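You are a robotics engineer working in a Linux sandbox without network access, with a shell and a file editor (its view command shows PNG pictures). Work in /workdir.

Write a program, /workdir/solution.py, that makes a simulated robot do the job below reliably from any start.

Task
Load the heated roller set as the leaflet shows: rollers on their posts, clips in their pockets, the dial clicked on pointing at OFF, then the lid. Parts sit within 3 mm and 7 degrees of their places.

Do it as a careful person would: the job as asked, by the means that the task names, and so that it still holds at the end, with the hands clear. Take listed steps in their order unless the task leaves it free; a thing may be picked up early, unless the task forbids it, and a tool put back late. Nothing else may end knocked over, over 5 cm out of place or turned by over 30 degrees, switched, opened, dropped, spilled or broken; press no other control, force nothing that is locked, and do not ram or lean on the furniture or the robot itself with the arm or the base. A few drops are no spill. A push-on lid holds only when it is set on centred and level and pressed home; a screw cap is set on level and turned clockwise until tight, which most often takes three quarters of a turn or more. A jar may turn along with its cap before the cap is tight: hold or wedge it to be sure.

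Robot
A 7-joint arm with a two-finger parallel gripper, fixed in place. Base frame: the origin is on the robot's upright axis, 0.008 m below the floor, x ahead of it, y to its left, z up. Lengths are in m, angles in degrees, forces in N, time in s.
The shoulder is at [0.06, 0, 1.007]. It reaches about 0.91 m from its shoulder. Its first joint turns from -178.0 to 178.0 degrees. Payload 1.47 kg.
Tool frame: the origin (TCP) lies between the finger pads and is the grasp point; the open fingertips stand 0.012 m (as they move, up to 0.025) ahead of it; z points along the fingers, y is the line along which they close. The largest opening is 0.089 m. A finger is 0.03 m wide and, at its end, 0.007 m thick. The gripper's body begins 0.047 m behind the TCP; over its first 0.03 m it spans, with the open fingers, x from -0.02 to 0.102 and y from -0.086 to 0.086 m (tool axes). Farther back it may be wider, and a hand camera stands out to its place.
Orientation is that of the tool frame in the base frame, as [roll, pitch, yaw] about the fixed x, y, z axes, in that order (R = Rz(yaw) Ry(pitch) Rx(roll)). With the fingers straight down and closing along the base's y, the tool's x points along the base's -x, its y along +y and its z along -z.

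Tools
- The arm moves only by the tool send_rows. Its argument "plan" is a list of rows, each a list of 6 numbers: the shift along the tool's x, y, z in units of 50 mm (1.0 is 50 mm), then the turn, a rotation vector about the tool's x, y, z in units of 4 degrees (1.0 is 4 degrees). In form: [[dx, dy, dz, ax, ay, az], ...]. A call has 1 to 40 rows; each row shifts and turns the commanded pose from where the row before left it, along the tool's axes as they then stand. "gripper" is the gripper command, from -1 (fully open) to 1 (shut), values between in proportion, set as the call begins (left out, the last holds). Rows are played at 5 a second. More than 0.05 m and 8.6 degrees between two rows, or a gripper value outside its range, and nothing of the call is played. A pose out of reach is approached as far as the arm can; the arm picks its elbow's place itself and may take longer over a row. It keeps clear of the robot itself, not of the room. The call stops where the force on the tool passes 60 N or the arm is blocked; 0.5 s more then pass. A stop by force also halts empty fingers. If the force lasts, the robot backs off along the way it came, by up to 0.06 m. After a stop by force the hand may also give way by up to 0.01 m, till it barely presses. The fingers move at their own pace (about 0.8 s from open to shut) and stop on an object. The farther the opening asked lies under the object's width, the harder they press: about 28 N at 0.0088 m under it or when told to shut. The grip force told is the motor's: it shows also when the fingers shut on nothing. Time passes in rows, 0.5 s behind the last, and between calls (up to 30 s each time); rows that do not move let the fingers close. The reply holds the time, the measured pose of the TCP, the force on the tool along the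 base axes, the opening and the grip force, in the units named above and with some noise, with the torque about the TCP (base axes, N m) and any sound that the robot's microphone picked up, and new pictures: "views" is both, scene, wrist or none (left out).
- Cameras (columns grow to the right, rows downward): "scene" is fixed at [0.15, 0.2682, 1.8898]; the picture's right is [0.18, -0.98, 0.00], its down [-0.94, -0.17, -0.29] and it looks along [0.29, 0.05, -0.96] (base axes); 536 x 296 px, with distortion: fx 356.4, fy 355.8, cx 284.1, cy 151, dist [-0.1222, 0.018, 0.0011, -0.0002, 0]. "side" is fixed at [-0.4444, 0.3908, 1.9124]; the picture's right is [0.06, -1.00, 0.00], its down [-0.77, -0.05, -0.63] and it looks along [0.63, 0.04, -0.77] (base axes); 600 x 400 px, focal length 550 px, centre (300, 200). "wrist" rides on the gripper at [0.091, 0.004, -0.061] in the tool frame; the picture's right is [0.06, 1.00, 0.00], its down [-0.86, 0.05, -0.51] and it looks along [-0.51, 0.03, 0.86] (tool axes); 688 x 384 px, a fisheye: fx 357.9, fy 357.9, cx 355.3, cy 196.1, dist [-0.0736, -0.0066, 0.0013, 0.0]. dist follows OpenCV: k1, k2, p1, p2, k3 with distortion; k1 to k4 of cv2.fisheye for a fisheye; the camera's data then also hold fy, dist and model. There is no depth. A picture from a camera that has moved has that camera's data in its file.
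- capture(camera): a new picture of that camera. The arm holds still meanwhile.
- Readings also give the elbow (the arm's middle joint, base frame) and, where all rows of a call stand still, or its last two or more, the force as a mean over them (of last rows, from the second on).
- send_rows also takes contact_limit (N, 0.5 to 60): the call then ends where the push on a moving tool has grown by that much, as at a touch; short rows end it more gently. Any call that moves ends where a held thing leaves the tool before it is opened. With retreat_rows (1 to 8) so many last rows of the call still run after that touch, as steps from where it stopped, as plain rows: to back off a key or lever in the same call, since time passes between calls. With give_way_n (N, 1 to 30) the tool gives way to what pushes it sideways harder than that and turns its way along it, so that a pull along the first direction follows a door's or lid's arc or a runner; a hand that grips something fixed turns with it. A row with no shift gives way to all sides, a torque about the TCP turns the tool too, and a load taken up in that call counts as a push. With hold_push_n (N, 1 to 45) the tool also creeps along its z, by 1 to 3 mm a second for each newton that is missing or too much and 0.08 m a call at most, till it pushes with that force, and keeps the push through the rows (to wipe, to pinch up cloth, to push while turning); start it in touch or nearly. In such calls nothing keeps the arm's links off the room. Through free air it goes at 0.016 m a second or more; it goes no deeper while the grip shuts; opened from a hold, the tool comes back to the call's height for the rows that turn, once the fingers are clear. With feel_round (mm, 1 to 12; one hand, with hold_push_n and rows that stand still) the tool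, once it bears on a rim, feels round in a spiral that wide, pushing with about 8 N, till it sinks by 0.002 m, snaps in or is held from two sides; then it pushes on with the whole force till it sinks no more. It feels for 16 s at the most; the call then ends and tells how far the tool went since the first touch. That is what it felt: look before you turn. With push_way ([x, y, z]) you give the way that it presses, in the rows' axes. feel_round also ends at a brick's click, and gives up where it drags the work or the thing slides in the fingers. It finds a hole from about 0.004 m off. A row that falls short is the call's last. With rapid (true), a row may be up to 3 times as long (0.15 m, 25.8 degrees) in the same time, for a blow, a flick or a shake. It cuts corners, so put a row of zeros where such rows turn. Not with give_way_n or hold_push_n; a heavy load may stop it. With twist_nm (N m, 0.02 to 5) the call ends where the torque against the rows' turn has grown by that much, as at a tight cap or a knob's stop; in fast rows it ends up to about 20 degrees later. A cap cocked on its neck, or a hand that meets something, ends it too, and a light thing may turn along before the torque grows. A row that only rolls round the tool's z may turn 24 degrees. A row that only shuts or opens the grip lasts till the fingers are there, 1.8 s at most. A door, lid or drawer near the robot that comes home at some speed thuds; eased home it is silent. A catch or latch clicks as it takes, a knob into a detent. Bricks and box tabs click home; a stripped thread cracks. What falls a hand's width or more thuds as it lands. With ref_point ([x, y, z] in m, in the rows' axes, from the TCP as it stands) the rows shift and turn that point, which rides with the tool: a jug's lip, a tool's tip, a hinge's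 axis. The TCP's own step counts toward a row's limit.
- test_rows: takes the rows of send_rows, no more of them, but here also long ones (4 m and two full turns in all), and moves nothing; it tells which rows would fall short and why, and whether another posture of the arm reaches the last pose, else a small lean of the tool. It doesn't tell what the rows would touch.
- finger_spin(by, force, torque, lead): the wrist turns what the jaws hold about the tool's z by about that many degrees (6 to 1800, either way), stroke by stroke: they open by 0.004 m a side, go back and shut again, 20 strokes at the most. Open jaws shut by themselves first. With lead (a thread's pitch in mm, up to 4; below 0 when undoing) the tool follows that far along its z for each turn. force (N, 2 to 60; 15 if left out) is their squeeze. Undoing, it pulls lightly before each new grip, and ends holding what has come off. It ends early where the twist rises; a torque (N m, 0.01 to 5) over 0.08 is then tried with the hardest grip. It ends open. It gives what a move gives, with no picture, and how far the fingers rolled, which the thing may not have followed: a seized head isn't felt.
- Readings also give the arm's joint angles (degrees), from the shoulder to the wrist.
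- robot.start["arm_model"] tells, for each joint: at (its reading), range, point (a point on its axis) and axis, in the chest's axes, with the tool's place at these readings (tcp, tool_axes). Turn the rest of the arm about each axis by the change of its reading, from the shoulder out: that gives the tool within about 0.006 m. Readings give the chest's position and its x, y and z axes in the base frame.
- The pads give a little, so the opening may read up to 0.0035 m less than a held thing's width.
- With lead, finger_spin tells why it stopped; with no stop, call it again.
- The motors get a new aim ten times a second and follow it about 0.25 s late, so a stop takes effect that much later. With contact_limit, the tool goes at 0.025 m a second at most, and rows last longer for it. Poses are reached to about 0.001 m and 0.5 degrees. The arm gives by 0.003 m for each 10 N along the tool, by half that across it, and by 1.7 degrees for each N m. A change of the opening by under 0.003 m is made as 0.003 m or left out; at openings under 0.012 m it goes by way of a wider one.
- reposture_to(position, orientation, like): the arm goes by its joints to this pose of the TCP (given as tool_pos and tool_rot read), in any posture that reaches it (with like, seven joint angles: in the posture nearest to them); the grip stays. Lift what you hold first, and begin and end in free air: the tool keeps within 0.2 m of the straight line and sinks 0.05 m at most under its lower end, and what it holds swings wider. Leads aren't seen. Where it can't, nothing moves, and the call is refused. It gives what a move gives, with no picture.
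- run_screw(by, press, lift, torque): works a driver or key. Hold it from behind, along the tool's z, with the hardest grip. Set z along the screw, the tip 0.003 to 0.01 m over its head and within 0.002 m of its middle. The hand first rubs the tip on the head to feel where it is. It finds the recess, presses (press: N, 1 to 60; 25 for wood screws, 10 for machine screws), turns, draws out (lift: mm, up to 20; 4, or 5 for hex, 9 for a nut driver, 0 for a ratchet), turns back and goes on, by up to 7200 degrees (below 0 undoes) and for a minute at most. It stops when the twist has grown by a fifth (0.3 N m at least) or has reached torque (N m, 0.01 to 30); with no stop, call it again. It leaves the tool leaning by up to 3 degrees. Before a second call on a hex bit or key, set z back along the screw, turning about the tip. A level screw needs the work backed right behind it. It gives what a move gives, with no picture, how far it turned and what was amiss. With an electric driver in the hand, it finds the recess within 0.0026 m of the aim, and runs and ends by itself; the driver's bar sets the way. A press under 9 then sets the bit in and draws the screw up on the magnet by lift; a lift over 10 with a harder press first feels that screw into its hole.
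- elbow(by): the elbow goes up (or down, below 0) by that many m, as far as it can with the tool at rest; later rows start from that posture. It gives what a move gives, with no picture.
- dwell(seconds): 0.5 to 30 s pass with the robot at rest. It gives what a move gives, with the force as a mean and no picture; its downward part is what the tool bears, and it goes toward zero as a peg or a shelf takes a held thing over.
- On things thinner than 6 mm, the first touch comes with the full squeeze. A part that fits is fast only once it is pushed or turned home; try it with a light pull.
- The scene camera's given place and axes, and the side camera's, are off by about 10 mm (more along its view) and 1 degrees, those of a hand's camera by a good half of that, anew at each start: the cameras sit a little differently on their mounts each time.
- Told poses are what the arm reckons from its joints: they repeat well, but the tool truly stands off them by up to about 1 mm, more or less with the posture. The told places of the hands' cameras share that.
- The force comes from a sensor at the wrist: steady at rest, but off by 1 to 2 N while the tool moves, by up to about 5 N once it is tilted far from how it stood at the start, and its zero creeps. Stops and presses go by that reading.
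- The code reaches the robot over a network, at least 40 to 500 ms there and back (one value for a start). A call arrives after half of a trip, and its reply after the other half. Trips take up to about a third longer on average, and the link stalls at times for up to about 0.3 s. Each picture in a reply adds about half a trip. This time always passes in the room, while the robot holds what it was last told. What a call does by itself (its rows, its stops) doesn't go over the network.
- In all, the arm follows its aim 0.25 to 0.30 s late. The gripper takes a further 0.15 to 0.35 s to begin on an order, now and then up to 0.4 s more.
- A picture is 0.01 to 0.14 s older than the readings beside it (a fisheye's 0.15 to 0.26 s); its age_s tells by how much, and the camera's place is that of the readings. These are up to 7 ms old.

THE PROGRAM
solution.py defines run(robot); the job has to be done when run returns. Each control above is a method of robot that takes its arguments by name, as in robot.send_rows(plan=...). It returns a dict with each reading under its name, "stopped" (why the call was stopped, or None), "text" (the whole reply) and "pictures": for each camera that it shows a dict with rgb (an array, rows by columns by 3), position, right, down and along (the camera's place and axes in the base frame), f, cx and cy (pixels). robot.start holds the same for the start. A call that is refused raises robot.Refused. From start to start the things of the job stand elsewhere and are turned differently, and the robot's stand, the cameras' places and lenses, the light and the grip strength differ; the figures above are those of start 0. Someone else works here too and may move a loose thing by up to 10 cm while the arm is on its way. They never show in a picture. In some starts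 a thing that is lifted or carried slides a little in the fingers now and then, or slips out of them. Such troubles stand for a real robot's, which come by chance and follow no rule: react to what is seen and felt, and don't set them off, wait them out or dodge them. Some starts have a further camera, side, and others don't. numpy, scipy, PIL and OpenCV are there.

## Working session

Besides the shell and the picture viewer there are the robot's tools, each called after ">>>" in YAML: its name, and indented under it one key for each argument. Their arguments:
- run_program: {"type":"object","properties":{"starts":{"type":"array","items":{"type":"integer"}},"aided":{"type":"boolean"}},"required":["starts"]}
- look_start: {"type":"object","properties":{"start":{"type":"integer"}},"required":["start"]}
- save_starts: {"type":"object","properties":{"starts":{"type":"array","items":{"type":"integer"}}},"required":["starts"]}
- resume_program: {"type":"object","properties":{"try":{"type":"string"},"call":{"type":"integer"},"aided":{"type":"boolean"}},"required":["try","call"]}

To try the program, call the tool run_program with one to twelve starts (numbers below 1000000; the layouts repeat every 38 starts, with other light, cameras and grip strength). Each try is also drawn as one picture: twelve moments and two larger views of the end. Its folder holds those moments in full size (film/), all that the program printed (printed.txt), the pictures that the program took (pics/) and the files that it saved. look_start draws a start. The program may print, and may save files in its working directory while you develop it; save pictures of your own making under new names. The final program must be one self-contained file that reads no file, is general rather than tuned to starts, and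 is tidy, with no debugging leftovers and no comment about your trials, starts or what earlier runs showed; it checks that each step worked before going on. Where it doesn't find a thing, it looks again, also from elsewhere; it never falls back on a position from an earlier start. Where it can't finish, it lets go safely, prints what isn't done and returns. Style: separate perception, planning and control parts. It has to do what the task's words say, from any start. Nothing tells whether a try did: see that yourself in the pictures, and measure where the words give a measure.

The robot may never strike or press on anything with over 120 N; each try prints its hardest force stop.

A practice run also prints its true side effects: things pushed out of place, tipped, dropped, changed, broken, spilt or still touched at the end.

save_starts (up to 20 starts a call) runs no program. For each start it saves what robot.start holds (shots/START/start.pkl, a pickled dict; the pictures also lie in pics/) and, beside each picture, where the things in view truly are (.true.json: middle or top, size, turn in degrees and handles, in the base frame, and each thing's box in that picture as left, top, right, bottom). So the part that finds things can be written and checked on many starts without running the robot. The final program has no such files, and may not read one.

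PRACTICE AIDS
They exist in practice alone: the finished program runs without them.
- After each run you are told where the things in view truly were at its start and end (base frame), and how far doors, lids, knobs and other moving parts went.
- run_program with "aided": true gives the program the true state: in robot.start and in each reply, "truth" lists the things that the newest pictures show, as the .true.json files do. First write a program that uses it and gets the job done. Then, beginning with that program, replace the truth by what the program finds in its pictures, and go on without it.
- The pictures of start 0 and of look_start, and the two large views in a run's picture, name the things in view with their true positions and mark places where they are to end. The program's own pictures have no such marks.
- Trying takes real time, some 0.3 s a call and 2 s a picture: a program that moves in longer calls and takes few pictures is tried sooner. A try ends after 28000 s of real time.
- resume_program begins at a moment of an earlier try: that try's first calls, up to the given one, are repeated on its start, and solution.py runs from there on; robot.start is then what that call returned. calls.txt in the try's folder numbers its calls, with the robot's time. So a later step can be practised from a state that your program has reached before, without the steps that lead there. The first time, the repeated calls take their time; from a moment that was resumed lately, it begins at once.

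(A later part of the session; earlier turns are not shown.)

```bash
cd /workdir && cat src/30_reach.py src/35_plan.py
```

```text
# ======================================================================================
# Planning
# ======================================================================================

SHOULDER = np.array([0.06, 0.0, 1.007])
ARM_FOOT = SHOULDER[2] - 0.267
UPPER_ARM, FOREARM = 0.2977, 0.3512
UPPER_BEND, FOREARM_BEND = 10.16, 12.75
WRIST_BACK, WRIST_ASIDE = 0.2468, 0.076
FULL_GAP = 0.089
FINGERS_DOWN = turn(X, 180)


def bearing(point):
    return heading(np.asarray(point)[:2] - SHOULDER[:2])


def radius(point):
    return length(np.asarray(point)[:2] - SHOULDER[:2])


def polar(angle, distance, height):
    return np.append((SHOULDER + toward(angle) * distance)[:2], height)


def hand_axes(yaw, lean=0.0):
    """Fingers down with the camera's side toward `yaw`, then leaned toward that side."""
    return turn(Z, yaw) @ FINGERS_DOWN @ turn(Y, lean)


def posture(tool):
    """Joint angles with the elbow straight up, and the distance from shoulder to wrist."""
    along, flange = tool[:3, 2], tool[:3, 3] - WRIST_BACK * tool[:3, 2] - SHOULDER
    forearm = toward(heading(flange))
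    for _ in range(4):
        aside = unit(forearm - (forearm @ along) * along)
        wrist = flange - WRIST_ASIDE * aside
        span = length(wrist)
        rise = np.degrees(np.arcsin(wrist[2] / span))
        upper, lower = (
            np.degrees(np.arccos(np.clip((span ** 2 + a ** 2 - b ** 2) / (2 * span * a), -1, 1)))
            for a, b in ((UPPER_ARM, FOREARM), (FOREARM, UPPER_ARM)))
        out = toward(heading(wrist))
        across = np.cross(Z, out)
        forearm = turn(across, lower + FOREARM_BEND - rise) @ out
    hinge = np.cross(aside, along)
    joints = (heading(wrist), 90 - rise - upper - UPPER_BEND, 0.0,
              upper + lower + UPPER_BEND + FOREARM_BEND,
              heading([across @ hinge, np.cross(across, hinge) @ forearm]),
              angle_between(forearm, along),
              heading([aside @ tool[:3, 0], -aside @ tool[:3, 1]]))
    return np.array(joints), span


def interpolate(start, end, pace):
    """Poses from start to end that go round the robot and never wind the wrist past its stop."""
    def split(p):
        lean = swing(-Z, p[:3, 2])
        spin = wrap(heading(lean.T @ p[:3, 0]) - bearing(p[:3, 3]))
        return np.array([bearing(p[:3, 3]), radius(p[:3, 3]), p[2, 3], spin,
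                         *rotation_vector(lean)])

    def blend(share):
        c = a + (b - a) * share
        straight = start[:3, 3] + (end[:3, 3] - start[:3, 3]) * share
        return pose(turn(c[4:], 1.0) @ hand_axes(c[0] + c[3]),
                    polar(*c[:3]) if far else straight)

    a, b = split(start), split(end)
    far = length(end[:2, 3] - start[:2, 3]) > 0.1
    if abs(b[3] - a[3]) > 345:
        b[3] = a[3] + wrap(b[3] - a[3])
    trial = [blend(share) for share in np.linspace(0, 1, 9)]
    steps = [inverse(p) @ q for p, q in zip(trial, trial[1:])]
    rows = 8 * max(max(length(s[:3, 3]) / pace, length(rotation_vector(s[:3, :3])) / 7.5)
                   for s in steps)
    return [blend(share) for share in np.linspace(0, 1, int(rows) + 2)[1:]]


SPAN_LIMIT = 0.638
CRUISE = 0.128  # above the table, clear of everything but the leaflet
LOOKOUT = ARM_FOOT + 0.38  # a height that is clear of the leaflet, too
LEANS = (0, 10, -10, 20, -20, 30, -30, 40, -40, 50, -50, 60)


@functools.cache
def hand_body(gap_mm, first=0):
    pieces = hand_pieces(gap_mm * MM)[first:]
    return Solids.around(pieces), np.vstack(pieces)


def strain(tool):
    """How awkward a pose is for the arm: 0 is easy, inf cannot be taken."""
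    joints, span = posture(tool)
    if not 0.17 < span < SPAN_LIMIT or abs(joints[6]) > 150 or abs(joints[4]) > 100 or joints[5] < 10:
        return np.inf
    return (abs(joints[6]) / 200 + 1.5 * ramp(abs(joints[6]), 115, 150) + 2 * ramp(span, 0.62, 0.64)
            + ramp(-joints[5], -25, -10))


def within_reach(tool, span=SPAN_LIMIT + 0.003):
    """The pose, drawn toward the robot as far as the arm's length demands."""
    for _ in range(3):
        excess = posture(tool)[1] - span
        if excess <= 0:
            break
        tool = shifted(tool, -toward(bearing(tool[:3, 3])) * excess * 1.05)
    return tool


def is_near(a, b, distance, angle):
    step = inverse(a) @ b
    return bool(length(step[:3, 3]) < distance and length(rotation_vector(step[:3, :3])) < angle)


def station(angle, distance):
    """A pose high over the table from which the camera looks down."""
    return pose(hand_axes(angle, np.interp(distance, (0.42, 0.62), (20, 30))),
                polar(angle, distance, LOOKOUT))


def station_over(point):
    return station(bearing(point), np.clip(radius(point) - 0.06, 0.36, 0.66))


def facing(camera, point, yaw, lean, distance):
    """The pose from which the camera (given in the tool frame) looks at a point."""
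    axes = hand_axes(yaw, lean)
    return pose(axes, point - axes @ apply(camera, distance * Z))


def up_along_pads(line):
    """The steepest direction between finger pads that close along a line."""
    return unit(Z - line[2] * line)


@dataclass
class Hold:
    """A part in the fingers; `inside` is its pose in the tool frame."""
    kind: Kind
    grip: Grip
    inside: np.ndarray
    play: float = 0.016
    seat_tries: int = 0

    @property
    def pick_gap(self):
        return min(FULL_GAP, self.grip.width + self.play)

    @property
    def release_gap(self):
        return min(FULL_GAP, self.grip.width + (0.004 if self.kind.name == "clip" else 0.007))

    def part(self, tool):
        return Part(self.kind, tool @ self.inside)

    def tool(self, place):
        return place @ inverse(self.inside)

    def standoff(self, place):
        """The pose over a part from which the fingers go down around it."""
        tool, top = self.tool(place), apply(place, self.kind.corners)[:, 2].max()
        tips = apply(tool, np.vstack(hand_pieces(self.pick_gap)[:2]))[:, 2].min()
        return shifted(tool, up_along_pads(tool[:3, 1]) * (top + 0.018 - tips))


@dataclass
class Goal:
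    """Where a held part is to go: a seat (with the pose in the heater's frame) or the table."""
    place: np.ndarray
    seat: int = None
    cost: float = 0.0


class Planner:
    """Chooses grasps, places and ways that the arm can take and that keep clear of all else."""

    def __init__(self, world, kind=None, part=None):
        """Plans for moving a part of a kind. The fingers fit between seated clips."""
        clips = [p for p in world.seated if p.kind is kind and kind.name == "clip"]
        self.world, self.points = world, world.obstacles(but=[part, *clips])

    def clearance(self, tool, gap, hold=None):
        """The least distance from the hand, and from what it holds, to other things."""
        body, corners = hand_body(round(gap / MM))
        if hold:
            body = Solids.joined([body, hold.kind.bulk.at(hold.inside)])
            corners = np.vstack([corners, apply(hold.inside, hold.kind.corners)])
        corners = apply(tool, corners)
        low, high = corners.min(axis=0) - 0.02, corners.max(axis=0) + 0.02
        near = self.points[((self.points > low) & (self.points < high)).all(axis=1)]
        return body.at(tool).distance(near).min(initial=0.02) if len(near) else 0.02

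    @staticmethod
    def lowest(tool, gap, hold=None):
        corners = hand_body(round(gap / MM))[1]
        if hold:
            corners = np.vstack([corners, apply(hold.inside, hold.kind.corners)])
        return apply(tool, corners)[:, 2].min()

    def tightness(self, tool, gap, least, wanted):
        room = self.clearance(tool, gap)
        return np.inf if room < least else 4 * ramp(-room, -wanted, -least) ** 2

    @staticmethod
    def closing_lines(part, grip):
        axis = part.pose[:3, 2]
        if grip.axis is None and abs(axis[2]) > 0.8:
            yaws = bearing(part.middle) + np.arange(0, 360, 15)
            return [unit(np.cross(axis, toward(yaw))) for yaw in yaws]
        line = unit(np.cross(Z, axis)) if grip.axis is None else part.pose[:3, :3] @ grip.axis
        return [line, -line] if abs(line[2]) < 0.72 else []

    def grasps(self, part, grip):
        """Ways to take a grip on a part as it lies, each with a cost for how unusual it is."""
        floor = part.pose[2, 3] + grip.floor if part.upright else self.world.table
        centre, palm = apply(part.pose, grip.height * Z), hand_body(round(grip.width / MM), 4)[0]
        for line, lean in itertools.product(self.closing_lines(part, grip), LEANS):
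            down = -up_along_pads(line)
            axes = np.array([np.cross(line, down), line, down]).T @ turn(Y, lean)
            for aside in (0.0, 0.006, -0.006, 0.011, -0.011):
                tool = pose(axes, centre - axes @ (aside, 0, finger_reach(grip.width)))
                depth = min(grip.depth, (floor + 0.002 - self.lowest(tool, grip.width)) / axes[2, 2])
                inside = inverse(tool @ pose(position=depth * Z)) @ part.pose
                if depth > 0.002 and palm.distance(apply(inside, part.kind.corners)).min() > 0.002:
                    yield (abs(lean) / 15 + 150 * abs(aside) + 1 - depth / grip.depth + 3 * abs(line[2]),
                           Hold(part.kind, grip, inside))

    def pick_cost(self, part, hold, shunned):
        """Rates a grasp for reach and room; narrows the fingers' play where room is short."""
        tool = hold.tool(part.pose)
        cost = max(strain(tool), strain(shifted(tool, 0.06 * Z)))
        for hold.play, extra in ((0.016, 0.0), (0.007, 2.0)) if cost < np.inf else ():
            extra += self.tightness(tool, hold.pick_gap, 0.0015, 0.012)
            if extra < np.inf:
                return cost + extra + 5 * sum(is_near(tool, other, 0.015, 25) for other in shunned)
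        return np.inf

    def picks(self, part, grips, shunned):
        """The grasps that the arm can take, with their costs, best first."""
        order = itertools.count()
        queue = [(cost + 0.2 * rank, next(order), False, hold) for rank, grip in enumerate(grips)
                 for cost, hold in self.grasps(part, grip)]
        heapq.heapify(queue)
        while queue and queue[0][0] < np.inf:
            cost, number, rated, hold = heapq.heappop(queue)
            if rated:
                yield cost, hold
            else:
                heapq.heappush(queue, (cost + self.pick_cost(part, hold, shunned), number, True, hold))

    def place_cost(self, hold, place, budget=np.inf):
        tool = hold.tool(place)
        cost = angle_between(tool[:3, 2], -Z) / 30
        if cost >= min(budget, 2.1) or self.lowest(tool, hold.grip.width) < self.world.table + 0.001:
            return np.inf
        cost += max(strain(tool), strain(shifted(tool, (hold.kind.mouth + 0.02) * Z)))
        if cost >= budget:
            return np.inf
        return cost + self.tightness(shifted(tool, 0.004 * Z), hold.release_gap, 0.0, 0.004)

    def seat_for(self, hold, budget=np.inf):
        """The best free seat for a part held this way, or None."""
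        best, kind = None, hold.kind
        for seat, spin in itertools.product(self.world.free_seats(kind.name), kind.spins):
            place = kind.seats[seat] @ pose(turn(Z, spin))
            cost = self.place_cost(hold, self.world.heater @ place, budget)
            if cost < budget:
                best, budget = Goal(place, seat, cost), cost
        return best

    def free_spots(self, kind, near):
        """Roomy places on the table within easy reach."""
        spots = []
        for angle, distance in itertools.product(np.arange(-70, 71, 3), np.arange(0.4, 0.69, 0.02)):
            spot = polar(bearing(self.world.deck) + angle, distance, self.world.table)
            edge = inside_by(self.world.worktop, spot)
            if edge > 0.05:
                room = min(length(self.points[::3, :2] - spot[:2]).min(), edge - 0.02) - kind.girth
                cost = length(spot - near) + 2 * max(0, distance - 0.6) - 12 * min(room, 0.07)
                spots.append((cost, spot))
        return [spot for _, spot in sorted(spots, key=lambda pair: pair[0])[:40:5]]

    def stopover_for(self, hold, spots, budget=np.inf):
        """The best way to set a held part down on the table, as nearly upright as can be."""
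        best, kind, world = None, hold.kind, self.world
        for up, (rank, spot) in itertools.product(kind.rests_toward(-hold.inside[2]), enumerate(spots)):
            least = 6 * (1 - up[2]) + rank / 2
            for spin in range(0, 360, 20) if least < budget else ():
                place = kind.resting(turn(Z, spin) @ swing(up, Z), spot, world.table)
                cost = least + self.place_cost(hold, place, budget - least)
                if (cost < budget and kind.bulk.at(place).distance(self.points).min() > 0.012
                        and min(inside_by(world.worktop, c) for c in apply(place, kind.corners)) > 0):
                    best, budget = Goal(place, None, cost), cost
        return best

    def transfer(self, part, direct, shunned):
        """The cheapest (cost, hold) that takes a part to a seat, or else to a stopover."""
        kind, best, tried = part.kind, (np.inf, None), set()
        spots = [] if direct else self.free_spots(kind, part.middle)
        for cost, hold in self.picks(part, kind.grips[:1] if direct else kind.grips, shunned):
            if cost >= best[0] - 0.2 or direct and cost > 9:
                break
            form = hold.inside[:3, 2:] if kind.name in ROLLER_RADII else hold.inside
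            form = (form.round(4) + 0.0).tobytes()
            if form not in tried:
                tried.add(form)
                budget = best[0] - cost
                goal = self.seat_for(hold, budget) if direct else self.stopover_for(hold, spots, budget)
                if goal:
                    hold.seat_tries = 2 * direct
                    best = cost + goal.cost, hold
        return best

    def raised(self, tool, height, gap, hold=None):
        return shifted(tool, Z * max(0.0, self.world.table + height - self.lowest(tool, gap, hold)))

    def route(self, start, end, gap, hold=None):
        """Poses, one for each row, that rise from start and cross over all things to above end."""
        def drawn_in(tool, by):
            return shifted(tool, -np.clip(radius(tool[:3, 3]) - 0.33, 0, by) * toward(bearing(tool[:3, 3])))

        best = -np.inf, None
        for height, inward in ((CRUISE, 0), (CRUISE + 0.07, 0), (CRUISE, 0.1), (0.22, 0.12), (0.33, 0.1)):
            first, last = (self.raised(tool, height, gap, hold) for tool in (start, end))
            stops = [first, drawn_in(first, inward), drawn_in(last, inward), last]
            across = [within_reach(p) for a, b in zip(stops, stops[1:]) if not np.allclose(a, b)
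                      for p in interpolate(a, b, 0.03 if hold else 0.04)]
            room = min([self.clearance(p, gap, hold) for p in across], default=0.02)
            if room > best[0]:
                over = self.raised(end, CRUISE - 0.014, gap, hold)
                up, down = ([within_reach(p) for p in interpolate(*ends, 0.02)]
                            for ends in ((start, first), (last, over)))
                best = room, up + up[-1:] + across + across[-1:] + down
            if room > 0.012:
                break
        if best[0] < 0.002:
            raise Setback("no free way was found")
        return best[1]

    def vantages(self, camera, spot, count=4):
        """Poses from which the camera sees a spot from as different sides as it can."""
        options, leaflet = [], Solids.around([self.world.leaflet])
        for yaw, lean in itertools.product(range(-140, 141, 20), (0, 15, 30, 45)):
            tool = self.raised(facing(camera, spot, bearing(spot) + yaw, lean, 0.25), CRUISE, FULL_GAP)
            tool = within_reach(tool, SPAN_LIMIT - 0.005)
            eye = tool @ camera
            if (strain(tool) < np.inf and angle_between(spot - eye[:3, 3], eye[:3, 2]) < 18
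                    and leaflet.entries(eye[:3, 3], spot[None]).min() > 0.8
                    and self.clearance(tool, FULL_GAP) > 0.015):
                options.append((tool, unit(spot - eye[:3, 3])))
        sights = np.array([sight for _, sight in options]).reshape(-1, 3)
        chosen, apart = set(), 2 - sights[:, 2]
        while len(chosen) < min(count, len(options)):
            chosen.add(apart.argmax())
            apart = np.minimum(apart, length(sights - sights[apart.argmax()]))
        return [options[number][0] for number in sorted(chosen)]

    def press_pose(self, part):
        """The pose in which the tips of the shut fingers stand on a part."""
        top = apply(part.pose, (part.kind.height + finger_reach(0.0)) * Z)
        return min((pose(hand_axes(yaw), top) for yaw in range(0, 360, 15)),
                   key=lambda tool: strain(tool) + self.tightness(tool, 0.0, 0.0, 0.015))


def next_pick(world, name, shunned):
    """The part to take next and how to hold it: one of the named kind for its seat, or for a
    stopover on the table, or else a part that is in the way. `shunned` grasps have failed."""
    parts = sorted(world.loose(name), key=lambda p: (not p.upright, -radius(p.middle)))
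    in_the_way = [p for p in world.loose() if p.kind.name != name
                  and any(p.distance(part.middle) < 0.05 for part in parts)]
    for candidates, direct in ((parts, True), (parts, False), (in_the_way, False)):
        best = np.inf, None, None
        for part in candidates:
            if best[0] > 4:
                cost, hold = Planner(world, part.kind, part).transfer(part, direct, shunned)
                best = min(best, (cost, part, hold), key=lambda option: option[0])
        if best[1]:
            trace("choose", name, best[0], best[1].middle, direct)
            return best[1:]
    return None, None
```

```bash
cd /workdir && cat src/40_control.py src/50_job.py
```

```text
# ======================================================================================
# Control
# ======================================================================================

# Where a part is tried in turn (mm along and across its seat) when it bears on the rim.
NUDGES = {"clip": [(0, 0), (1.2, 0), (-1.2, 0), (0, 0.9), (0, -0.9)],
          "lid": [(0, 0), (1.5, 0), (-1.5, 0), (0, 1.5), (0, -1.5)]}


class Arm:
    """Moves the tool along poses and keeps the newest readings."""

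    def __init__(self, robot):
        self.robot, self.reading, self.sounds = robot, robot.start, []
        self.aim = self.pose
        self.camera = inverse(self.pose) @ camera_pose(robot.start["pictures"]["wrist"])

    @property
    def pose(self):
        rotation = Rotation.from_euler("xyz", self.reading["tool_rot"], degrees=True)
        return pose(rotation.as_matrix(), self.reading["tool_pos"])

    @property
    def force(self):
        return np.array(self.reading.get("mean force", self.reading["wrist_force"]), float)

    @property
    def gap(self):
        return self.reading["finger_gap"]

    @property
    def is_wound(self):
        """Whether the elbow has wandered far to one side."""
        return abs(self.reading["joint angles"][2]) > 55

    def picture(self):
        return self.robot.capture(camera="wrist")["pictures"]["wrist"]

    def send(self, poses, gap=None, **options):
        """Plays one row for each pose. Returns why it stopped early, or None."""
        if gap is not None:
            options["gripper"] = float(np.clip(1 - 2 * gap / FULL_GAP, -1, 1))
        for first in range(0, len(poses), 40):
            rows = []
            for target in poses[first:first + 40]:
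                step = inverse(self.aim) @ target
                rows.append([*(step[:3, 3] / 0.05), *(rotation_vector(step[:3, :3]) / 4)])
                self.aim = target
            try:
                self.reading = self.robot.send_rows(plan=np.round(rows, 6).tolist(), **options)
            except self.robot.Refused as refusal:
                self.aim = self.pose
                raise Setback(f"a move was refused: {refusal}") from refusal
            trace("miss", (self.pose[:3, 3] - self.aim[:3, 3]) / MM)
            self.sounds.append(str(self.reading.get("heard")))
            stopped = self.reading["stopped"]
            if not stopped and not is_near(self.aim, self.pose, 0.02 + MM * length(self.force), 4):
                stopped = "the tool fell short"
            if stopped:
                self.aim = self.pose
                if "left the tool" in stopped:
                    raise Setback("the part slipped out of the fingers")
                return stopped
        return None

    def glide(self, target, pace, settle=0, **options):
        """Goes straight to a near pose with at most `pace` metres a row, then rests."""
        return self.send(interpolate(self.aim, target, pace) + [target] * settle, **options)

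    def steer(self, target, pace, touch):
        """Goes from where the tool truly is to a near pose. Returns whether it met something."""
        self.aim = self.pose
        return bool(self.glide(target, pace, contact_limit=touch))

    def lift(self, height, pace):
        poses = interpolate(self.aim, shifted(self.aim, height * Z), pace)
        return self.send([within_reach(p) for p in poses + poses[-1:] * 2])

    def rise(self):
        """Goes straight up to the lookout height."""
        if self.aim[2, 3] < LOOKOUT - 0.01:
            self.lift(LOOKOUT - self.aim[2, 3], 0.03)

    def set_gap(self, gap):
        return self.send([self.aim] * 3, gap)

    def feel_round(self, width, push):
        down = self.aim[:3, :3].T @ -Z
        self.send([self.aim] * 2, feel_round=width, hold_push_n=push, push_way=down.tolist())
        self.aim = self.pose

    def unwind(self, angle):
        """Rises and goes by the joints to a lookout, so that the elbow ends straight up."""
        self.rise()
        for target in (station(angle, 0.44), station(bearing(self.aim[:3, 3]), 0.42)):
            angles = Rotation.from_matrix(target[:3, :3]).as_euler("xyz", degrees=True)
            with contextlib.suppress(self.robot.Refused):
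                self.reading = self.robot.reposture_to(
                    position=target[:3, 3].tolist(), orientation=angles.tolist(),
                    like=posture(target)[0].tolist())
                self.aim = self.pose
                return


class Handler:
    """Takes parts, carries them and puts them down, by sight and by touch."""

    def __init__(self, arm, world):
        self.arm, self.world = arm, world
        self.hold, self.shunned = None, []

    @property
    def held(self):
        return self.hold and self.hold.part(self.arm.pose)

    def look(self):
        return self.world.view(self.arm.picture(), self.arm.pose, self.arm.gap)

    def travel(self, target, gap=None):
        """Goes over all things to above a pose, and from there down to it, ready to stop."""
        arm, target = self.arm, within_reach(target)
        route = Planner(self.world).route(arm.aim, target, max(arm.gap, gap or 0.0), self.hold)
        arrives = is_near(route[-1], target, 0.001, 1)
        stopped = arm.send(route + [target] * 2 * arrives, gap)
        if not stopped and not arrives:
            stopped = arm.glide(target, 0.005, settle=2, contact_limit=5)
        if stopped:
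            raise Setback(f"a move stopped: {stopped}")

    def pick_up(self, part, hold):
        """Takes a last look from just above the part, then closes the fingers around it.
        Leaves it where it is if that look calls for another grasp."""
        arm, world, name = self.arm, self.world, part.kind.name
        planned, was_sure = hold.tool(part.pose), part.seen_from == 0
        self.travel(hold.standoff(part.pose), hold.pick_gap)
        part.seen_from = 1.0
        if part not in world.notice(self.look()) and not (was_sure and part in world.parts):
            world.refute(part)
            raise Setback(f"the {name} part does not lie as it seemed to")
        tool = hold.tool(part.pose)
        if (not is_near(tool, planned, 0.012, 12) or posture(tool)[1] > SPAN_LIMIT + 0.004
                or Planner(world, part.kind, part).clearance(tool, hold.pick_gap) < 0.0005):
            return
        world.forget(part)
        self.shunned.append(tool)
        arm.aim = arm.pose
        arm.glide(within_reach(hold.standoff(part.pose)), 0.01)
        if arm.glide(tool, 0.005, contact_limit=4) and not is_near(arm.pose, tool, 0.002, 3):
            raise Setback(f"the fingers met something on their way down to the {name} part")
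        arm.set_gap(0.0)
        if not self.fits(hold):
            raise Setback(f"the fingers did not close on the {name} part")
        inside = inverse(arm.pose) @ part.pose
        hold.inside = shifted(hold.inside, (inside[:3, 3] - hold.inside[:3, 3]) * (1, 0, 1))
        self.shunned.pop()
        self.hold = hold

    def fits(self, hold):
        return abs(self.arm.gap - hold.grip.width + 0.001) < 0.0035

    def regroup(self):
        """After a setback: keeps what is still in the fingers, or else opens them, and rises."""
        arm, hold = self.arm, self.hold
        self.hold = None
        if hold:
            arm.set_gap(0.0)
        if hold and arm.gap > 0.003:
            self.hold = hold
            hold.seat_tries *= self.fits(hold)
        elif arm.reading["grasp_force"] > 3:
            arm.set_gap(arm.gap + 0.008)
        arm.rise()

    def check_hold(self, view):
        """Measures how the part sits in the fingers now."""
        seen = self.world.fit_held(view, self.held)
        if seen is not None:
            self.hold.inside = inverse(view.tool) @ seen

    def let_go(self):
        hold, self.hold = self.hold, None
        self.arm.set_gap(max(hold.release_gap, self.arm.gap + 0.004))
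        self.arm.lift(0.045, 0.01)

    def deliver(self):
        """Takes the held part to a seat or, if it cannot go there as it is held, to the table."""
        hold, planner = self.hold, Planner(self.world, self.hold.kind)
        goal = planner.seat_for(hold) if hold.seat_tries > 0 else None
        hold.seat_tries -= 1
        if goal:
            self.put_in(goal)
        else:
            self.set_down()

    def set_down(self):
        """Stands or lays the held part on a free place of the table."""
        arm, world, hold, planner = self.arm, self.world, self.hold, Planner(self.world)
        spots = planner.free_spots(hold.kind, self.held.middle)
        goal = planner.stopover_for(hold, spots)
        if not goal:
            raise Setback(f"no place was found to set the {hold.kind.name} part down")
        self.travel(hold.tool(shifted(goal.place, 0.03 * Z)))
        self.check_hold(self.look())
        if not arm.glide(hold.tool(shifted(goal.place, 0.003 * Z)), 0.004, contact_limit=4):
            arm.glide(hold.tool(shifted(goal.place, -0.015 * Z)), 0.001, contact_limit=3)
        self.let_go()
        part = Part(hold.kind, goal.place)
        world.parts.append(part)
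        if part not in world.notice(self.look()):
            world.forget(part)
            raise Setback(f"the {hold.kind.name} part did not stay as it was set down")

    def sight_seat(self, view, kind, seat):
        """A pose in the heater's frame, in the base frame as this picture shows it."""
        fitted = self.world.follow_heater(view, apply(seat, kind.mouth * Z), self.held)
        if fitted is None:
            raise Setback("the heater is no longer where it was")
        place = self.world.heater @ seat
        place[2, 3] = (fitted @ seat)[2, 3]
        return place

    def line_up(self, goal):
        """Brings the held part over a seat, first above all rollers, then close to the seat.
        Returns the goal, which may be another by then, and its pose as last seen."""
        world, hold, kind = self.world, self.hold, self.hold.kind
        high = ROLLER_HEIGHT * world.kit.mm + 0.009
        low = kind.mouth + 0.018 if kind.name in ("clip", "dial") else high
        level = high
        for _ in range(5):
            hover = hold.tool(shifted(world.heater @ goal.place, level * Z))
            self.travel(hover)
            if not self.fits(hold):
                raise Setback(f"the {kind.name} part has shifted in the fingers")
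            view = self.look()
            self.check_hold(view)
            place = self.sight_seat(view, kind, goal.place)
            if is_near(hover, hold.tool(shifted(place, level * Z)), 0.006, 5):
                if level == low:
                    return goal, place
                level = low
            else:
                goal, level = Planner(world, kind).seat_for(hold), high
                if not goal:
                    break
        raise Setback(f"the {kind.name} part cannot be lined up with a seat as it is held")

    def lower_into(self, place):
        """Lowers the held part into its seat, feeling for it if it bears on the rim."""
        arm, hold, kind = self.arm, self.hold, self.hold.kind

        def height():
            return arm.pose[2, 3] - hold.tool(place)[2, 3]

        def steer(level, pace, aside=(0, 0)):
            return arm.steer(hold.tool(place @ pose(position=(*np.multiply(aside, MM), level))), pace, 3)

        entered = kind.mouth - 0.0035
        for above in (0.009, 0.006, 0.003):
            if steer(kind.mouth + above, 0.004):
                break
        if height() > kind.mouth + 0.0045:
            return False
        for aside in NUDGES.get(kind.name, [(0, 0)]):
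            if any(aside):
                arm.glide(shifted(arm.aim, 0.003 * Z), 0.003)
                steer(kind.mouth + 0.002, 0.004, aside)
            steer(max(kind.mouth - 0.006, 0.0005), 0.0012, aside)
            trace("mouth", inverse(place)[:3, :3] @ (self.held.pose[:3, 3] - place[:3, 3] - kind.mouth * Z) / MM, arm.force, aside)
            if height() < entered:
                break
        if height() > entered and kind.is_round:
            arm.feel_round(4, 6)
            trace("felt", (self.held.pose[:3, 3] - place[:3, 3]) / MM, arm.reading["text"][-300:].replace("\n", " "))
        if 0.002 < height() < kind.mouth - 0.002:
            arm.glide(shifted(arm.aim, (0.001 - height()) * Z), 0.004, contact_limit=4)
        trace("down", height() / MM, arm.force)
        return height() < min(entered, 0.03)

    def put_in(self, goal):
        """Carries the held part to its seat, sets it in, lets go and checks how it sits."""
        world, kind = self.world, self.hold.kind
        self.arm.sounds.clear()
        for _ in range(2):
            goal, place = self.line_up(goal)
            if self.lower_into(place):
                self.let_go()
                world.parts.append(Part(kind, world.heater @ goal.place, seat=goal.seat))
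                self.check_seated(world.parts[-1])
                return
        raise Setback(f"the {kind.name} part did not go into its seat")

    def check_seated(self, part):
        if not self.world.confirm_seated(self.look(), [part]):
            self.world.forget(part)
            raise Setback(f"the {part.kind.name} part does not show in its seat")

    def press_home(self, dial):
        """Presses on the dial with the shut fingers, harder step by step, until it clicks."""
        arm, tool = self.arm, Planner(self.world, part=dial).press_pose(dial)
        self.travel(shifted(tool, 0.02 * Z), 0.0)
        rest = arm.force
        arm.steer(shifted(tool, -0.004 * Z), 0.0015, 4)
        if abs(arm.pose[2, 3] - tool[2, 3]) > 0.003:
            raise Setback("the fingers did not find the top of the dial")
        touching = arm.aim
        for _ in range(16):
            load = arm.force - rest
            if self.heard_click() or load[2] > 52:
                break
            arm.glide(shifted(arm.aim, load * (0.15, 0.15, 0) * MM - 0.0025 * Z), 0.003, settle=2)
        trace("pressed", self.heard_click(), load)
        arm.glide(touching, 0.004)
        arm.glide(shifted(touching, 0.012 * Z), 0.004)
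        arm.glide(shifted(touching, 0.03 * Z), 0.01, settle=4, gap=0.035)
        self.check_seated(dial)

    def heard_click(self):
        return any("snap" in sound or "click" in sound for sound in self.arm.sounds)


# ======================================================================================
# The job
# ======================================================================================

# Lookouts over the table: degrees from the heater's bearing, and distance from the shoulder.
NEAR_STATIONS = ((38, 0.44), (30, 0.64), (0, 0.6), (-36, 0.62), (-30, 0.42))
FAR_STATIONS = ((0, 0.36), (15, 0.52), (55, 0.62), (62, 0.4), (85, 0.5), (-16, 0.52), (-58, 0.6),
                (-60, 0.4), (-85, 0.5))


class Scout:
    """Takes the hand's camera to where it can see, and gives the pictures to the world."""

    def __init__(self, handler):
        self.handler, self.arm, self.world = handler, handler.arm, handler.world

    def look_from_above(self, tool):
        """Rises, moves where nothing can be in the way, and takes a picture."""
        self.arm.rise()
        if self.arm.glide(tool, 0.04, settle=2, gap=None if self.handler.hold else FULL_GAP):
            raise Setback("the arm did not get to its lookout")
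        return self.handler.look()

    def tour(self, middle, stations):
        for angle, distance in stations:
            yield self.look_from_above(station(middle + angle, distance))

    def close_views(self, spot):
        for tool in Planner(self.world).vantages(self.arm.camera, spot):
            self.handler.travel(tool, FULL_GAP)
            yield self.handler.look()

    def sight_heater(self, scene, views):
        """Looks along the table, first where the scene camera points, until the heater shows."""
        world = self.world
        first = bearing(apply(scene, Z * (world.table - scene[2, 3]) / scene[2, 2]))
        self.arm.unwind(first)
        for view in self.tour(first, ((0, 0.44),) + NEAR_STATIONS + FAR_STATIONS):
            views.append(view)
            fit = find_heater(view, world.kit, world.table)
            if fit.support > 0.6:
                world.table_hue = view.table_hue
                return fit
        raise Setback("the heater was not found")

    def survey(self, scene):
        """Finds and measures the heater, then the table, the leaflet and the parts."""
        world, views = self.world, []
        fits = [self.sight_heater(scene, views)]
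        deck = np.append(fits[0].pose[:2, 3], world.table + DECK * MM)
        views += self.tour(bearing(deck), NEAR_STATIONS)
        for yaw, lean in ((-100, 25), (-35, 0), (35, 25), (100, 0)):
            tool = facing(self.arm.camera, deck, bearing(deck) + yaw, lean, 0.35)
            tool[2, 3] = LOOKOUT - 0.045
            views.append(self.look_from_above(within_reach(tool)))
            fits.append(find_heater(views[-1], world.kit, world.table))
        world.measure([fit for fit in fits if fit.support > 0.6])
        further = self.tour(bearing(deck), FAR_STATIONS)
        while not world.chart(views):
            views.append(next(further, None))
            if views[-1] is None:
                raise Setback("the leaflet was not found")
        for view in views:
            world.notice(view)

    def sight_heater_again(self):
        """Finds the heater anew from above, and checks on the parts around it."""
        world = self.world
        for offset in (0, 12, -12):
            view = self.look_from_above(station_over(apply(turned_about(SHOULDER, turn(Z, offset)), world.deck)))
            if world.follow_heater(view, DECK * world.kit.mm * Z, self.handler.held) is not None:
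                return
        raise Setback("the heater was not found again")

    def inspect(self, spot, half):
        """Looks at a place from several sides to tell which parts are there and how they lie."""
        views = list(self.close_views(spot))
        if len(views) > 1:
            self.world.locate(views, spot, half)

    def search(self, near):
        """Looks for the missing parts around a point, then on the heater and all over the table."""
        world, middle = self.world, bearing(self.world.deck)
        near = np.append(near[:2], world.table + (0.07 if length((near - world.deck)[:2]) < 0.15 else 0.02))
        leads, done = [(0.0, near, 0.13)], []
        for views in ((), map(self.look_from_above, [station_over(near)]),
                      self.tour(middle, NEAR_STATIONS), self.tour(middle, FAR_STATIONS)):
            world.hints = []
            for view in views if world.missing() else ():
                world.notice(view)
                if not world.missing():
                    return
            leads += [(length(hint - near), hint, 0.07) for hint in world.hints]
            for _ in range(3):
                leads = [lead for lead in leads if all(length(lead[1] - spot) > 0.045 for spot in done)]
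                if leads and world.missing():
                    _, spot, half = min(leads, key=lambda lead: lead[0])
                    done.append(spot)
                    self.inspect(spot, half)
            halves = apply(world.heater, box((-75, 75), (0,), (DECK + 20,)) * world.kit.mm)
            leads += [(length(spot - near) - 0.05, spot, 0.13) for spot in halves]

    def verify(self):
        """Checks that the parts that could have been knocked out of their seats are still there."""
        world = self.world
        unsure = [part for part in world.seated if part.kind.name not in ROLLER_RADII]
        for view in self.close_views(np.mean([part.middle for part in unsure], axis=0)):
            confirmed = world.confirm_seated(view, unsure)
            unsure = [part for part in unsure if part not in confirmed]
            if not unsure:
                return
        world.forget(*unsure)
        raise Setback(f"a {unsure[0].kind.name} part does not show in its seat", unsure[0].middle)


class Job:
    """Works through the leaflet's steps, and looks again after each setback."""

    MOST_STEPS, MOST_SETBACKS_IN_A_ROW = 130, 8

    def __init__(self, robot):
        self.scene = camera_pose(robot.start["pictures"]["scene"])
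        self.arm, self.world = Arm(robot), World()
        self.handler = Handler(self.arm, self.world)
        self.scout = Scout(self.handler)
        self.surveyed = self.verified = self.clicked = False
        self.presses, self.trouble = 0, None

    def due(self):
        return next((name for name in ORDER if self.world.free_seats(name)), None)

    def recover(self):
        self.handler.regroup()
        self.scout.sight_heater_again()
        if not self.handler.hold:
            self.scout.search(self.trouble)
        self.trouble, self.verified = None, False

    def take(self, name):
        if self.arm.is_wound:
            self.arm.unwind(bearing(self.arm.aim[:3, 3]))
        part, hold = next_pick(self.world, name, self.handler.shunned)
        if part:
            self.handler.pick_up(part, hold)
            return
        places = [part.middle for part in self.world.loose(name)] + [self.world.deck]
        self.world.refute(*self.world.loose(name))
        raise Setback(f"no {name} part was found that the hand can take", places[0])

    def step(self):
        """Does the one thing that is due next."""
        name = self.due()
        if not self.surveyed:
            self.scout.survey(self.scene)
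            self.surveyed, self.trouble = True, None
            trace("survey", self.world)
            if self.world.missing():
                raise Setback("some parts have not shown yet", self.world.deck)
        elif self.trouble is not None:
            self.recover()
        elif self.handler.hold:
            self.handler.deliver()
        elif name in ("dial", "lid") and not self.verified:
            self.scout.verify()
            self.verified = True
        elif name == "lid" and not self.clicked and self.presses < 3:
            self.presses += 1
            try:
                self.handler.press_home(next(p for p in self.world.seated if p.kind.name == "dial"))
            finally:
                self.clicked = self.handler.heard_click()
        else:
            self.take(name)

    def work(self):
        most_seated = setbacks = 0
        for _ in range(self.MOST_STEPS):
            try:
                self.step()
            except Setback as setback:
                print(f"Setback: {setback}")
                if self.trouble is None:
                    self.trouble = self.arm.pose[:3, 3] if setback.place is None else setback.place
                setbacks += 1
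            if len(self.world.seated) > most_seated:
                most_seated, setbacks = len(self.world.seated), 0
            if not self.due() or setbacks >= self.MOST_SETBACKS_IN_A_ROW:
                return

    def finish(self):
        """Sets down what is still held, takes the hand clear and reports."""
        for _ in range(2):
            with contextlib.suppress(Setback):
                self.handler.regroup()
                if self.handler.hold:
                    self.handler.set_down()
        undone = [f"{len(self.world.free_seats(name))} x {name}" for name in ORDER
                  if self.world.free_seats(name)]
        undone += ["the dial's click"] * (not self.clicked)
        print("Not done: " + ", ".join(undone) if undone else "Done: the set is loaded and closed.")


def run(robot):
    job = Job(robot)
    job.work()
    job.finish()
```

```bash
cd /workdir && cat mk.sh mkres.sh dev/ed.py dev/lib.py tmp/f.py tmp/l.sh tmp/t.py; ls dev runs; cat dev/hook.py
```

```text
cd /workdir && cat src/*.py "$@" dev/hook.py > solution.py && python -m py_compile solution.py
# usage: sh mkres.sh runs/X/sNNNN.pkl [extra.py]
cd /workdir && python - "$1" <<'E'
import sys
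open('tmp/resume.py','w').write(open('dev/restore.py').read()+f"""
import pickle
_D=pickle.loads({open(sys.argv[1],'rb').read()!r})
_init=Job.__init__
def _init2(self,robot):
    robot.start=dict(robot.dwell(seconds=.5)); robot.start['pictures']=robot.capture(camera='wrist')['pictures']; robot.start['pictures']['scene']=robot.start['pictures']['wrist']
    _init(self,robot); w,self.handler.hold=restore(_D); self.world.__dict__.update(w.__dict__); self.surveyed=True; self.__dict__.update(_D.get('job',{{}}))
Job.__init__=_init2
""")
E
sh mk.sh tmp/resume.py $2
import glob
def sub(f,a,b):
    f=glob.glob(f'/workdir/src/{f}*')[0]; s=open(f).read(); assert s.count(a)==1,(f,s.count(a),a); open(f,'w').write(s.replace(a,b))
def between(f,a,b,new):
    f=glob.glob(f'/workdir/src/{f}*')[0]; s=open(f).read(); assert s.count(a)==1,(f,s.count(a),a); i=s.index(a); j=s.index(b,i+len(a)) if b else len(s); open(f,'w').write(s[:i]+new+s[j:])
import glob,pickle,json,time,sys,os
os.environ['OPENBLAS_NUM_THREADS']='1'
for _f in sorted(glob.glob('/workdir/src/*.py')): exec(compile(open(_f).read(),_f,'exec'))
np.set_printoptions(precision=3,suppress=True,linewidth=200)
def tool_of(r): return pose(Rotation.from_euler('xyz',r['tool_rot'],degrees=True).as_matrix(),r['tool_pos'])
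def loadv(f,mount=np.eye(4),hue=None):
    r,c=pickle.load(open(f,'rb')); return View(c['pictures']['wrist'],tool_of(r),r['finger_gap'],mount,hue)
def truth(s): return json.load(open(f'/workdir/shots/{s%38}/pics/000_scene.true.json'))['things']
def draw(view,fits,sc=2,crop=None):
    im=cv2.resize(view.rgb.astype(np.uint8),None,fx=sc,fy=sc,interpolation=cv2.INTER_CUBIC)
    for f in fits:
        if f.probes is None: continue
        p=f.probes; o,r=p.edges()
        for q,oo,rr in zip(p.pixels,o,r):
            cv2.circle(im,tuple(((q+.5)*sc-.5).round().astype(int)),1 if sc>1.5 else 0,(0,255,0) if rr>.2 and abs(oo)<1.3 else (255,0,255),-1)
        cv2.putText(im,f'{f.support:.2f}',tuple((p.pixels.max(0)*sc).astype(int)),0,.45,(255,255,0))
    if crop is not None:
        c=(np.array(crop[0])*sc).astype(int); h=crop[1]; im=np.pad(im,((h,h),(h,h),(0,0))); c=np.clip(c,0,[int(688*sc),int(384*sc)]); im=im[c[1]:c[1]+2*h,c[0]:c[0]+2*h]
    return im
def show(ims,cols=2,out='/workdir/tmp/a.png'):
    ims=[np.dstack([np.uint8(i*255)]*3) if i.ndim==2 else np.uint8(i) for i in ims]
    while len(ims)%cols: ims.append(np.zeros_like(ims[0]))
    cv2.imwrite(out,np.vstack([np.hstack(ims[i:i+cols]) for i in range(0,len(ims),cols)])[...,::-1])
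CAL=pickle.load(open('/workdir/tmp/cal.pkl','rb'))
def cv(f):
    s=int(f.split('start')[1].split('/')[0]); return loadv(f,CAL[s][0],CAL[s][3])
def tri(obs):
    r=least_squares(lambda x:np.concatenate([v.project(x)-p for v,p in obs]),obs[0][0].on_level(obs[0][1],.8)); return r.x,np.abs(r.fun).max()
def tune(groups,basis,free=(0,1,5),reach=4,scale=1):
    "groups: list of (shape,place,scale,[views or (view,blockers)]); basis(p_mm,outward,paint,is_mark)->dict name:(n,3) displacement"
    rows=[];rhs=[];w=[];gi=[]
    for g,(shape,place,sc,views) in enumerate(groups):
        for v in views:
            v,b=v if isinstance(v,tuple) else (v,None)
            P=Probes([v],shape,place,b,2000)
            if len(P.points)<12: continue
            P.scan(reach); o,r=P.edges()
            B=basis(P.own_points/sc/MM,P.paints,P.is_mark)
            J=[((v.project(apply(place,P.own_points+d*sc*1e-4))-P.pixels)*P.normals).sum(1)*10 for d in B.values()]
            K=np.zeros((len(groups)*len(free),len(o)))
            for i,k in enumerate(free): K[g*len(free)+i]=P.shifts(place@small_motion(np.eye(6)[k]*.1)@inverse(place))*10
            rows.append(np.vstack([J,K]).T); rhs.append(o); w.append(r)
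    A=np.vstack(rows); b=np.concatenate(rhs); w=np.concatenate(w); x=np.zeros(A.shape[1])
    for sp in (3,2,1,1,.6,.6,.6):
        W=w/(1+((b-A@x)/sp)**2); N=A.T@(A*W[:,None])+1e-2*np.eye(len(x)); x=np.linalg.solve(N,A.T@(W*b))
    sd=np.sqrt(np.diag(np.linalg.inv(N)))
    print(' '.join(f'{k}={a:.2f}({s:.2f})' for k,a,s in zip(B,x,sd)),'med',round(np.median(abs(b)[w>.3]),2),round(np.median(abs(b-A@x)[w>.3]),2))
def trace(*a): pass

exec(open('/workdir/dev/restore.py').read())
def at(run,n):
    d=glob.glob(f'/workdir/runs/{run}')[0]; w,h=restore(pickle.load(open(f'{d}/w{n:04d}.pkl','rb')))
    return w,h,loadv(f'{d}/p{n:04d}.pkl',w.mount_error,w.table_hue)
def sub(f,a,b):
    f=glob.glob(f'/workdir/src/{f}*')[0]; s=open(f).read(); assert s.count(a)==1,(f,s.count(a),a); open(f,'w').write(s.replace(a,b))
# usage: f.py cols scale run:call[:tags] ...   draws stored fits on stored pictures
import sys,glob,pickle,numpy as np,cv2
cols,sc=int(sys.argv[1]),float(sys.argv[2]); ims=[]
crop=None
for a in sys.argv[3:]:
    if a.startswith('crop='): crop=[int(x) for x in a[5:].split(',')]; continue
    p=a.split(':'); d=glob.glob(f'/workdir/runs/{p[0]}')[0]; n=int(p[1])
    r,c=pickle.load(open(f'{d}/p{n:04d}.pkl','rb'))
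    im=cv2.resize(np.asarray(list(c['pictures'].values())[0]['rgb'],np.uint8),None,fx=sc,fy=sc,interpolation=cv2.INTER_CUBIC)
    txt=a
    for f in sorted(glob.glob(f'{d}/f{n:04d}_*.pkl')):
        tag=f.split('_')[-1][:-4]
        if len(p)>2 and tag not in p[2].split(','): continue
        P,g,s,px,o,q=pickle.load(open(f,'rb')); txt+=f' {tag}={s:.2f}'
        for u,oo,rr in zip(px,o,q): cv2.circle(im,tuple(((u+.5)*sc-.5).round().astype(int)),1 if sc>1.6 else 0,(0,255,0) if rr>.2 and abs(oo)<1.5 else (255,0,255),-1)
    if crop: im=np.ascontiguousarray(im[int(crop[1]*sc):int(crop[3]*sc),int(crop[0]*sc):int(crop[2]*sc)])
    cv2.putText(im,txt,(3,12),0,.42,(255,255,0)); ims.append(im)
while len(ims)%cols: ims.append(np.zeros_like(ims[0]))
cv2.imwrite('/workdir/tmp/a.png',np.vstack([np.hstack(ims[i:i+cols]) for i in range(0,len(ims),cols)])[...,::-1])
# compact log: l.sh run
grep -v '^   ' /workdir/runs/$1/log.txt | grep -E 'choose|Setback|slid|felt|pressed|left the tool|REFUSED|Error|survey|Not done|Done|inspect|locate|(held|seated|heater|pick) #[0-9]* s=0.[0-7]|^ down ([3-9]\.|[1-9][0-9]\.)' | cut -c1-${2:-150}
exec(open('/workdir/dev/lib.py').read())
d='runs/018_start100'
m,H,sc,hue,wt,lf=pickle.load(open(d+'/cal.pkl','rb'))
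fs=sorted(glob.glob(d+'/p0*.pkl'))[:10]
vs=[loadv(f,m,hue) for f in fs]
print(hue,[v.table_hue for v in vs]); print(lf, map_table(vs,H)[1])
near=Grid(H[:3,3],.7); seen=np.max([near.lay(v,v.maps['table'],H[2,3]+.004) for v in vs],axis=0)
im=np.dstack([np.uint8(seen*255)]*3)
for c in near.cells(lf): cv2.circle(im,tuple(c.astype(int)),2,(255,0,0),-1)
im=np.pad(cv2.resize(im,(384,384)),((0,0),(0,304),(0,0)))
show([vs[3].rgb,vs[3].maps['table'],vs[2].rgb,vs[2].maps['table'],vs[4].maps['table'],im])
dev:
ba.py
base.py
cam0.py
ed.py
exp1.py
exp2.py
exp3.py
hook.py
lib.py
restore.py
xsec.py

runs:
002_start1
004_start0
005_start0
006_start1
006_start18
006_start2
006_start4
007_start0
008_start0
009_start0
010_start1
010_start13
010_start15
010_start34
010_start35
010_start4
011_start0
011_start13
012_start38
012_start39
012_start40
012_start51
013_start38
014_start38
015_start38
016_start38
017_start38
018_start100
018_start111
018_start77
018_start78
018_start80
018_start89

# ---- development recorder (not part of the final program) ----
import pickle as _pk, sys as _sys, time as _time, traceback as _tb
class _Rec:
    def __init__(s, robot):
        s._r=robot; s.start=robot.start; s.Refused=robot.Refused; s.n=0; s.last=robot.start
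    def __getattr__(s,name):
        f=getattr(s._r,name)
        def call(**kw):
            s.n+=1
            if s.n>900: raise SystemError('dev call cap')
            try: r=f(**kw)
            except s.Refused as e:
                print(f'  #{s.n} {name} REFUSED {e}'); raise
            if 'tool_pos' in r:
                s.last=r
                o={k:(round(v,2) if isinstance(v,float) else v) for k,v in kw.items() if k not in('plan','position','orientation','like','push_way')}
                extra={k:v for k,v in r.items() if k not in ('stopped','text','time','tool_pos','tool_rot','wrist_force','mean force','torque','finger_gap','grasp_force','joint angles','elbow','chest position','chest axes','pictures','truth',"joints allow a turn about the tool's z of")}
                print(f"  #{s.n} t={r['time']} {name[:4]}{len(kw.get('plan',[]))} {o or ''} p={r['tool_pos']} r={r['tool_rot']} F={r.get('mean force',r['wrist_force'])} gap={r['finger_gap']} g={r['grasp_force']} q={[round(x) for x in r['joint angles']]} {(r['stopped'] or '')[:70]} {({k:v for k,v in extra.items() if not k.startswith('stopped in')}) or ''}")
            elif name=='test_rows':
                if 'every row' not in r['text']: print(f'  #{s.n} test',r['text'][:200])
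            if r.get('pictures'):
                print(f'  #{s.n} picture',list(r['pictures']))
                _pk.dump(({k:v for k,v in s.last.items() if k!='pictures'},r),open(f'p{s.n:04d}.pkl','wb'))
            return r
        return call
_run=run
def run(robot):
    global _REC
    out=_sys.stdout; _sys.stdout=open('log.txt','w',buffering=1); t=_time.process_time()
    np.set_printoptions(precision=4,suppress=True,linewidth=200)
    _REC=_Rec(robot)
    try: _run(_REC)
    except Exception:
        _tb.print_exc(file=_sys.stdout); raise
    finally:
        _sys.stdout.close(); _sys.stdout=out
        print(''.join([l[:160] for l in open('log.txt') if not l.startswith(' ')][-12:]),'cpu',round(_time.process_time()-t))
def trace(tag,*a):
    r=lambda x:np.round(x,2)
    if tag=='survey':
        w=a[0]; print('survey',w.heater[:3,3],round(heading(w.heater[:3,0]),1),round(w.kit.scale,4),len(w.parts),w.missing())
        _pk.dump((w.mount_error,w.heater,w.kit.scale,w.table_hue,w.worktop,w.leaflet),open('cal.pkl','wb'))
        for p in w.parts: print(' part',p.kind.name,p.middle,round(radius(p.middle),2),p.upright)
    elif a and isinstance(a[0],View):
        v,f,g=a; d=v.tool[:3,:3].T@(f.pose[:3,3]-g[:3,3])/MM; e=v.tool[:3,:3].T@rotation_vector(f.pose[:3,:3]@g[:3,:3].T)
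        print(f' {tag} #{_REC.n} s={f.support:.2f} d={r(d)} e={r(e)}')
        if f.probes is not None:
            o,q=f.probes.edges(); _pk.dump((f.pose,g,f.support,f.probes.pixels,o,q),open(f'f{_REC.n:04d}_{tag}.pkl','wb'))
    else: print(('   ' if tag=='miss' else ' ')+tag,*[r(x) if isinstance(x,(float,np.ndarray)) else x for x in a])

def _state(h):
    w=h.world; d=h.hold
    return dict(camera=h.arm.camera,mount_error=w.mount_error,table_hue=w.table_hue,scale=w.kit.scale,table=w.table,heater=w.heater,leaflet=w.leaflet,leaflet_skin=w.leaflet_skin,worktop=w.worktop,
      parts=[(p.kind.name,p.pose,p.seen_from,p.seat) for p in w.parts],hold=d and (d.kind.name,[g is d.grip for g in d.kind.grips].index(True),d.inside,d.play,d.seat_tries),aim=h.arm.aim)
_look=Handler.look
def _look2(self):
    v=_look(self); _pk.dump(_state(self),open(f'w{_REC.n:04d}.pkl','wb')); return v
Handler.look=_look2
_step=Job.step
def _step2(self):
    _pk.dump(dict(_state(self.handler),job=dict(verified=self.verified,clicked=self.clicked,trouble=self.trouble)),open(f's{_REC.n:04d}.pkl','wb'))
    print(f' step s{_REC.n:04d} cpu={_time.process_time():.0f}',self.due()); return _step(self)
Job.step=_step2
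_inspect=Scout.inspect
def _inspect2(self,spot,half):
    print(' inspect',spot,half); return _inspect(self,spot,half)
Scout.inspect=_inspect2
```

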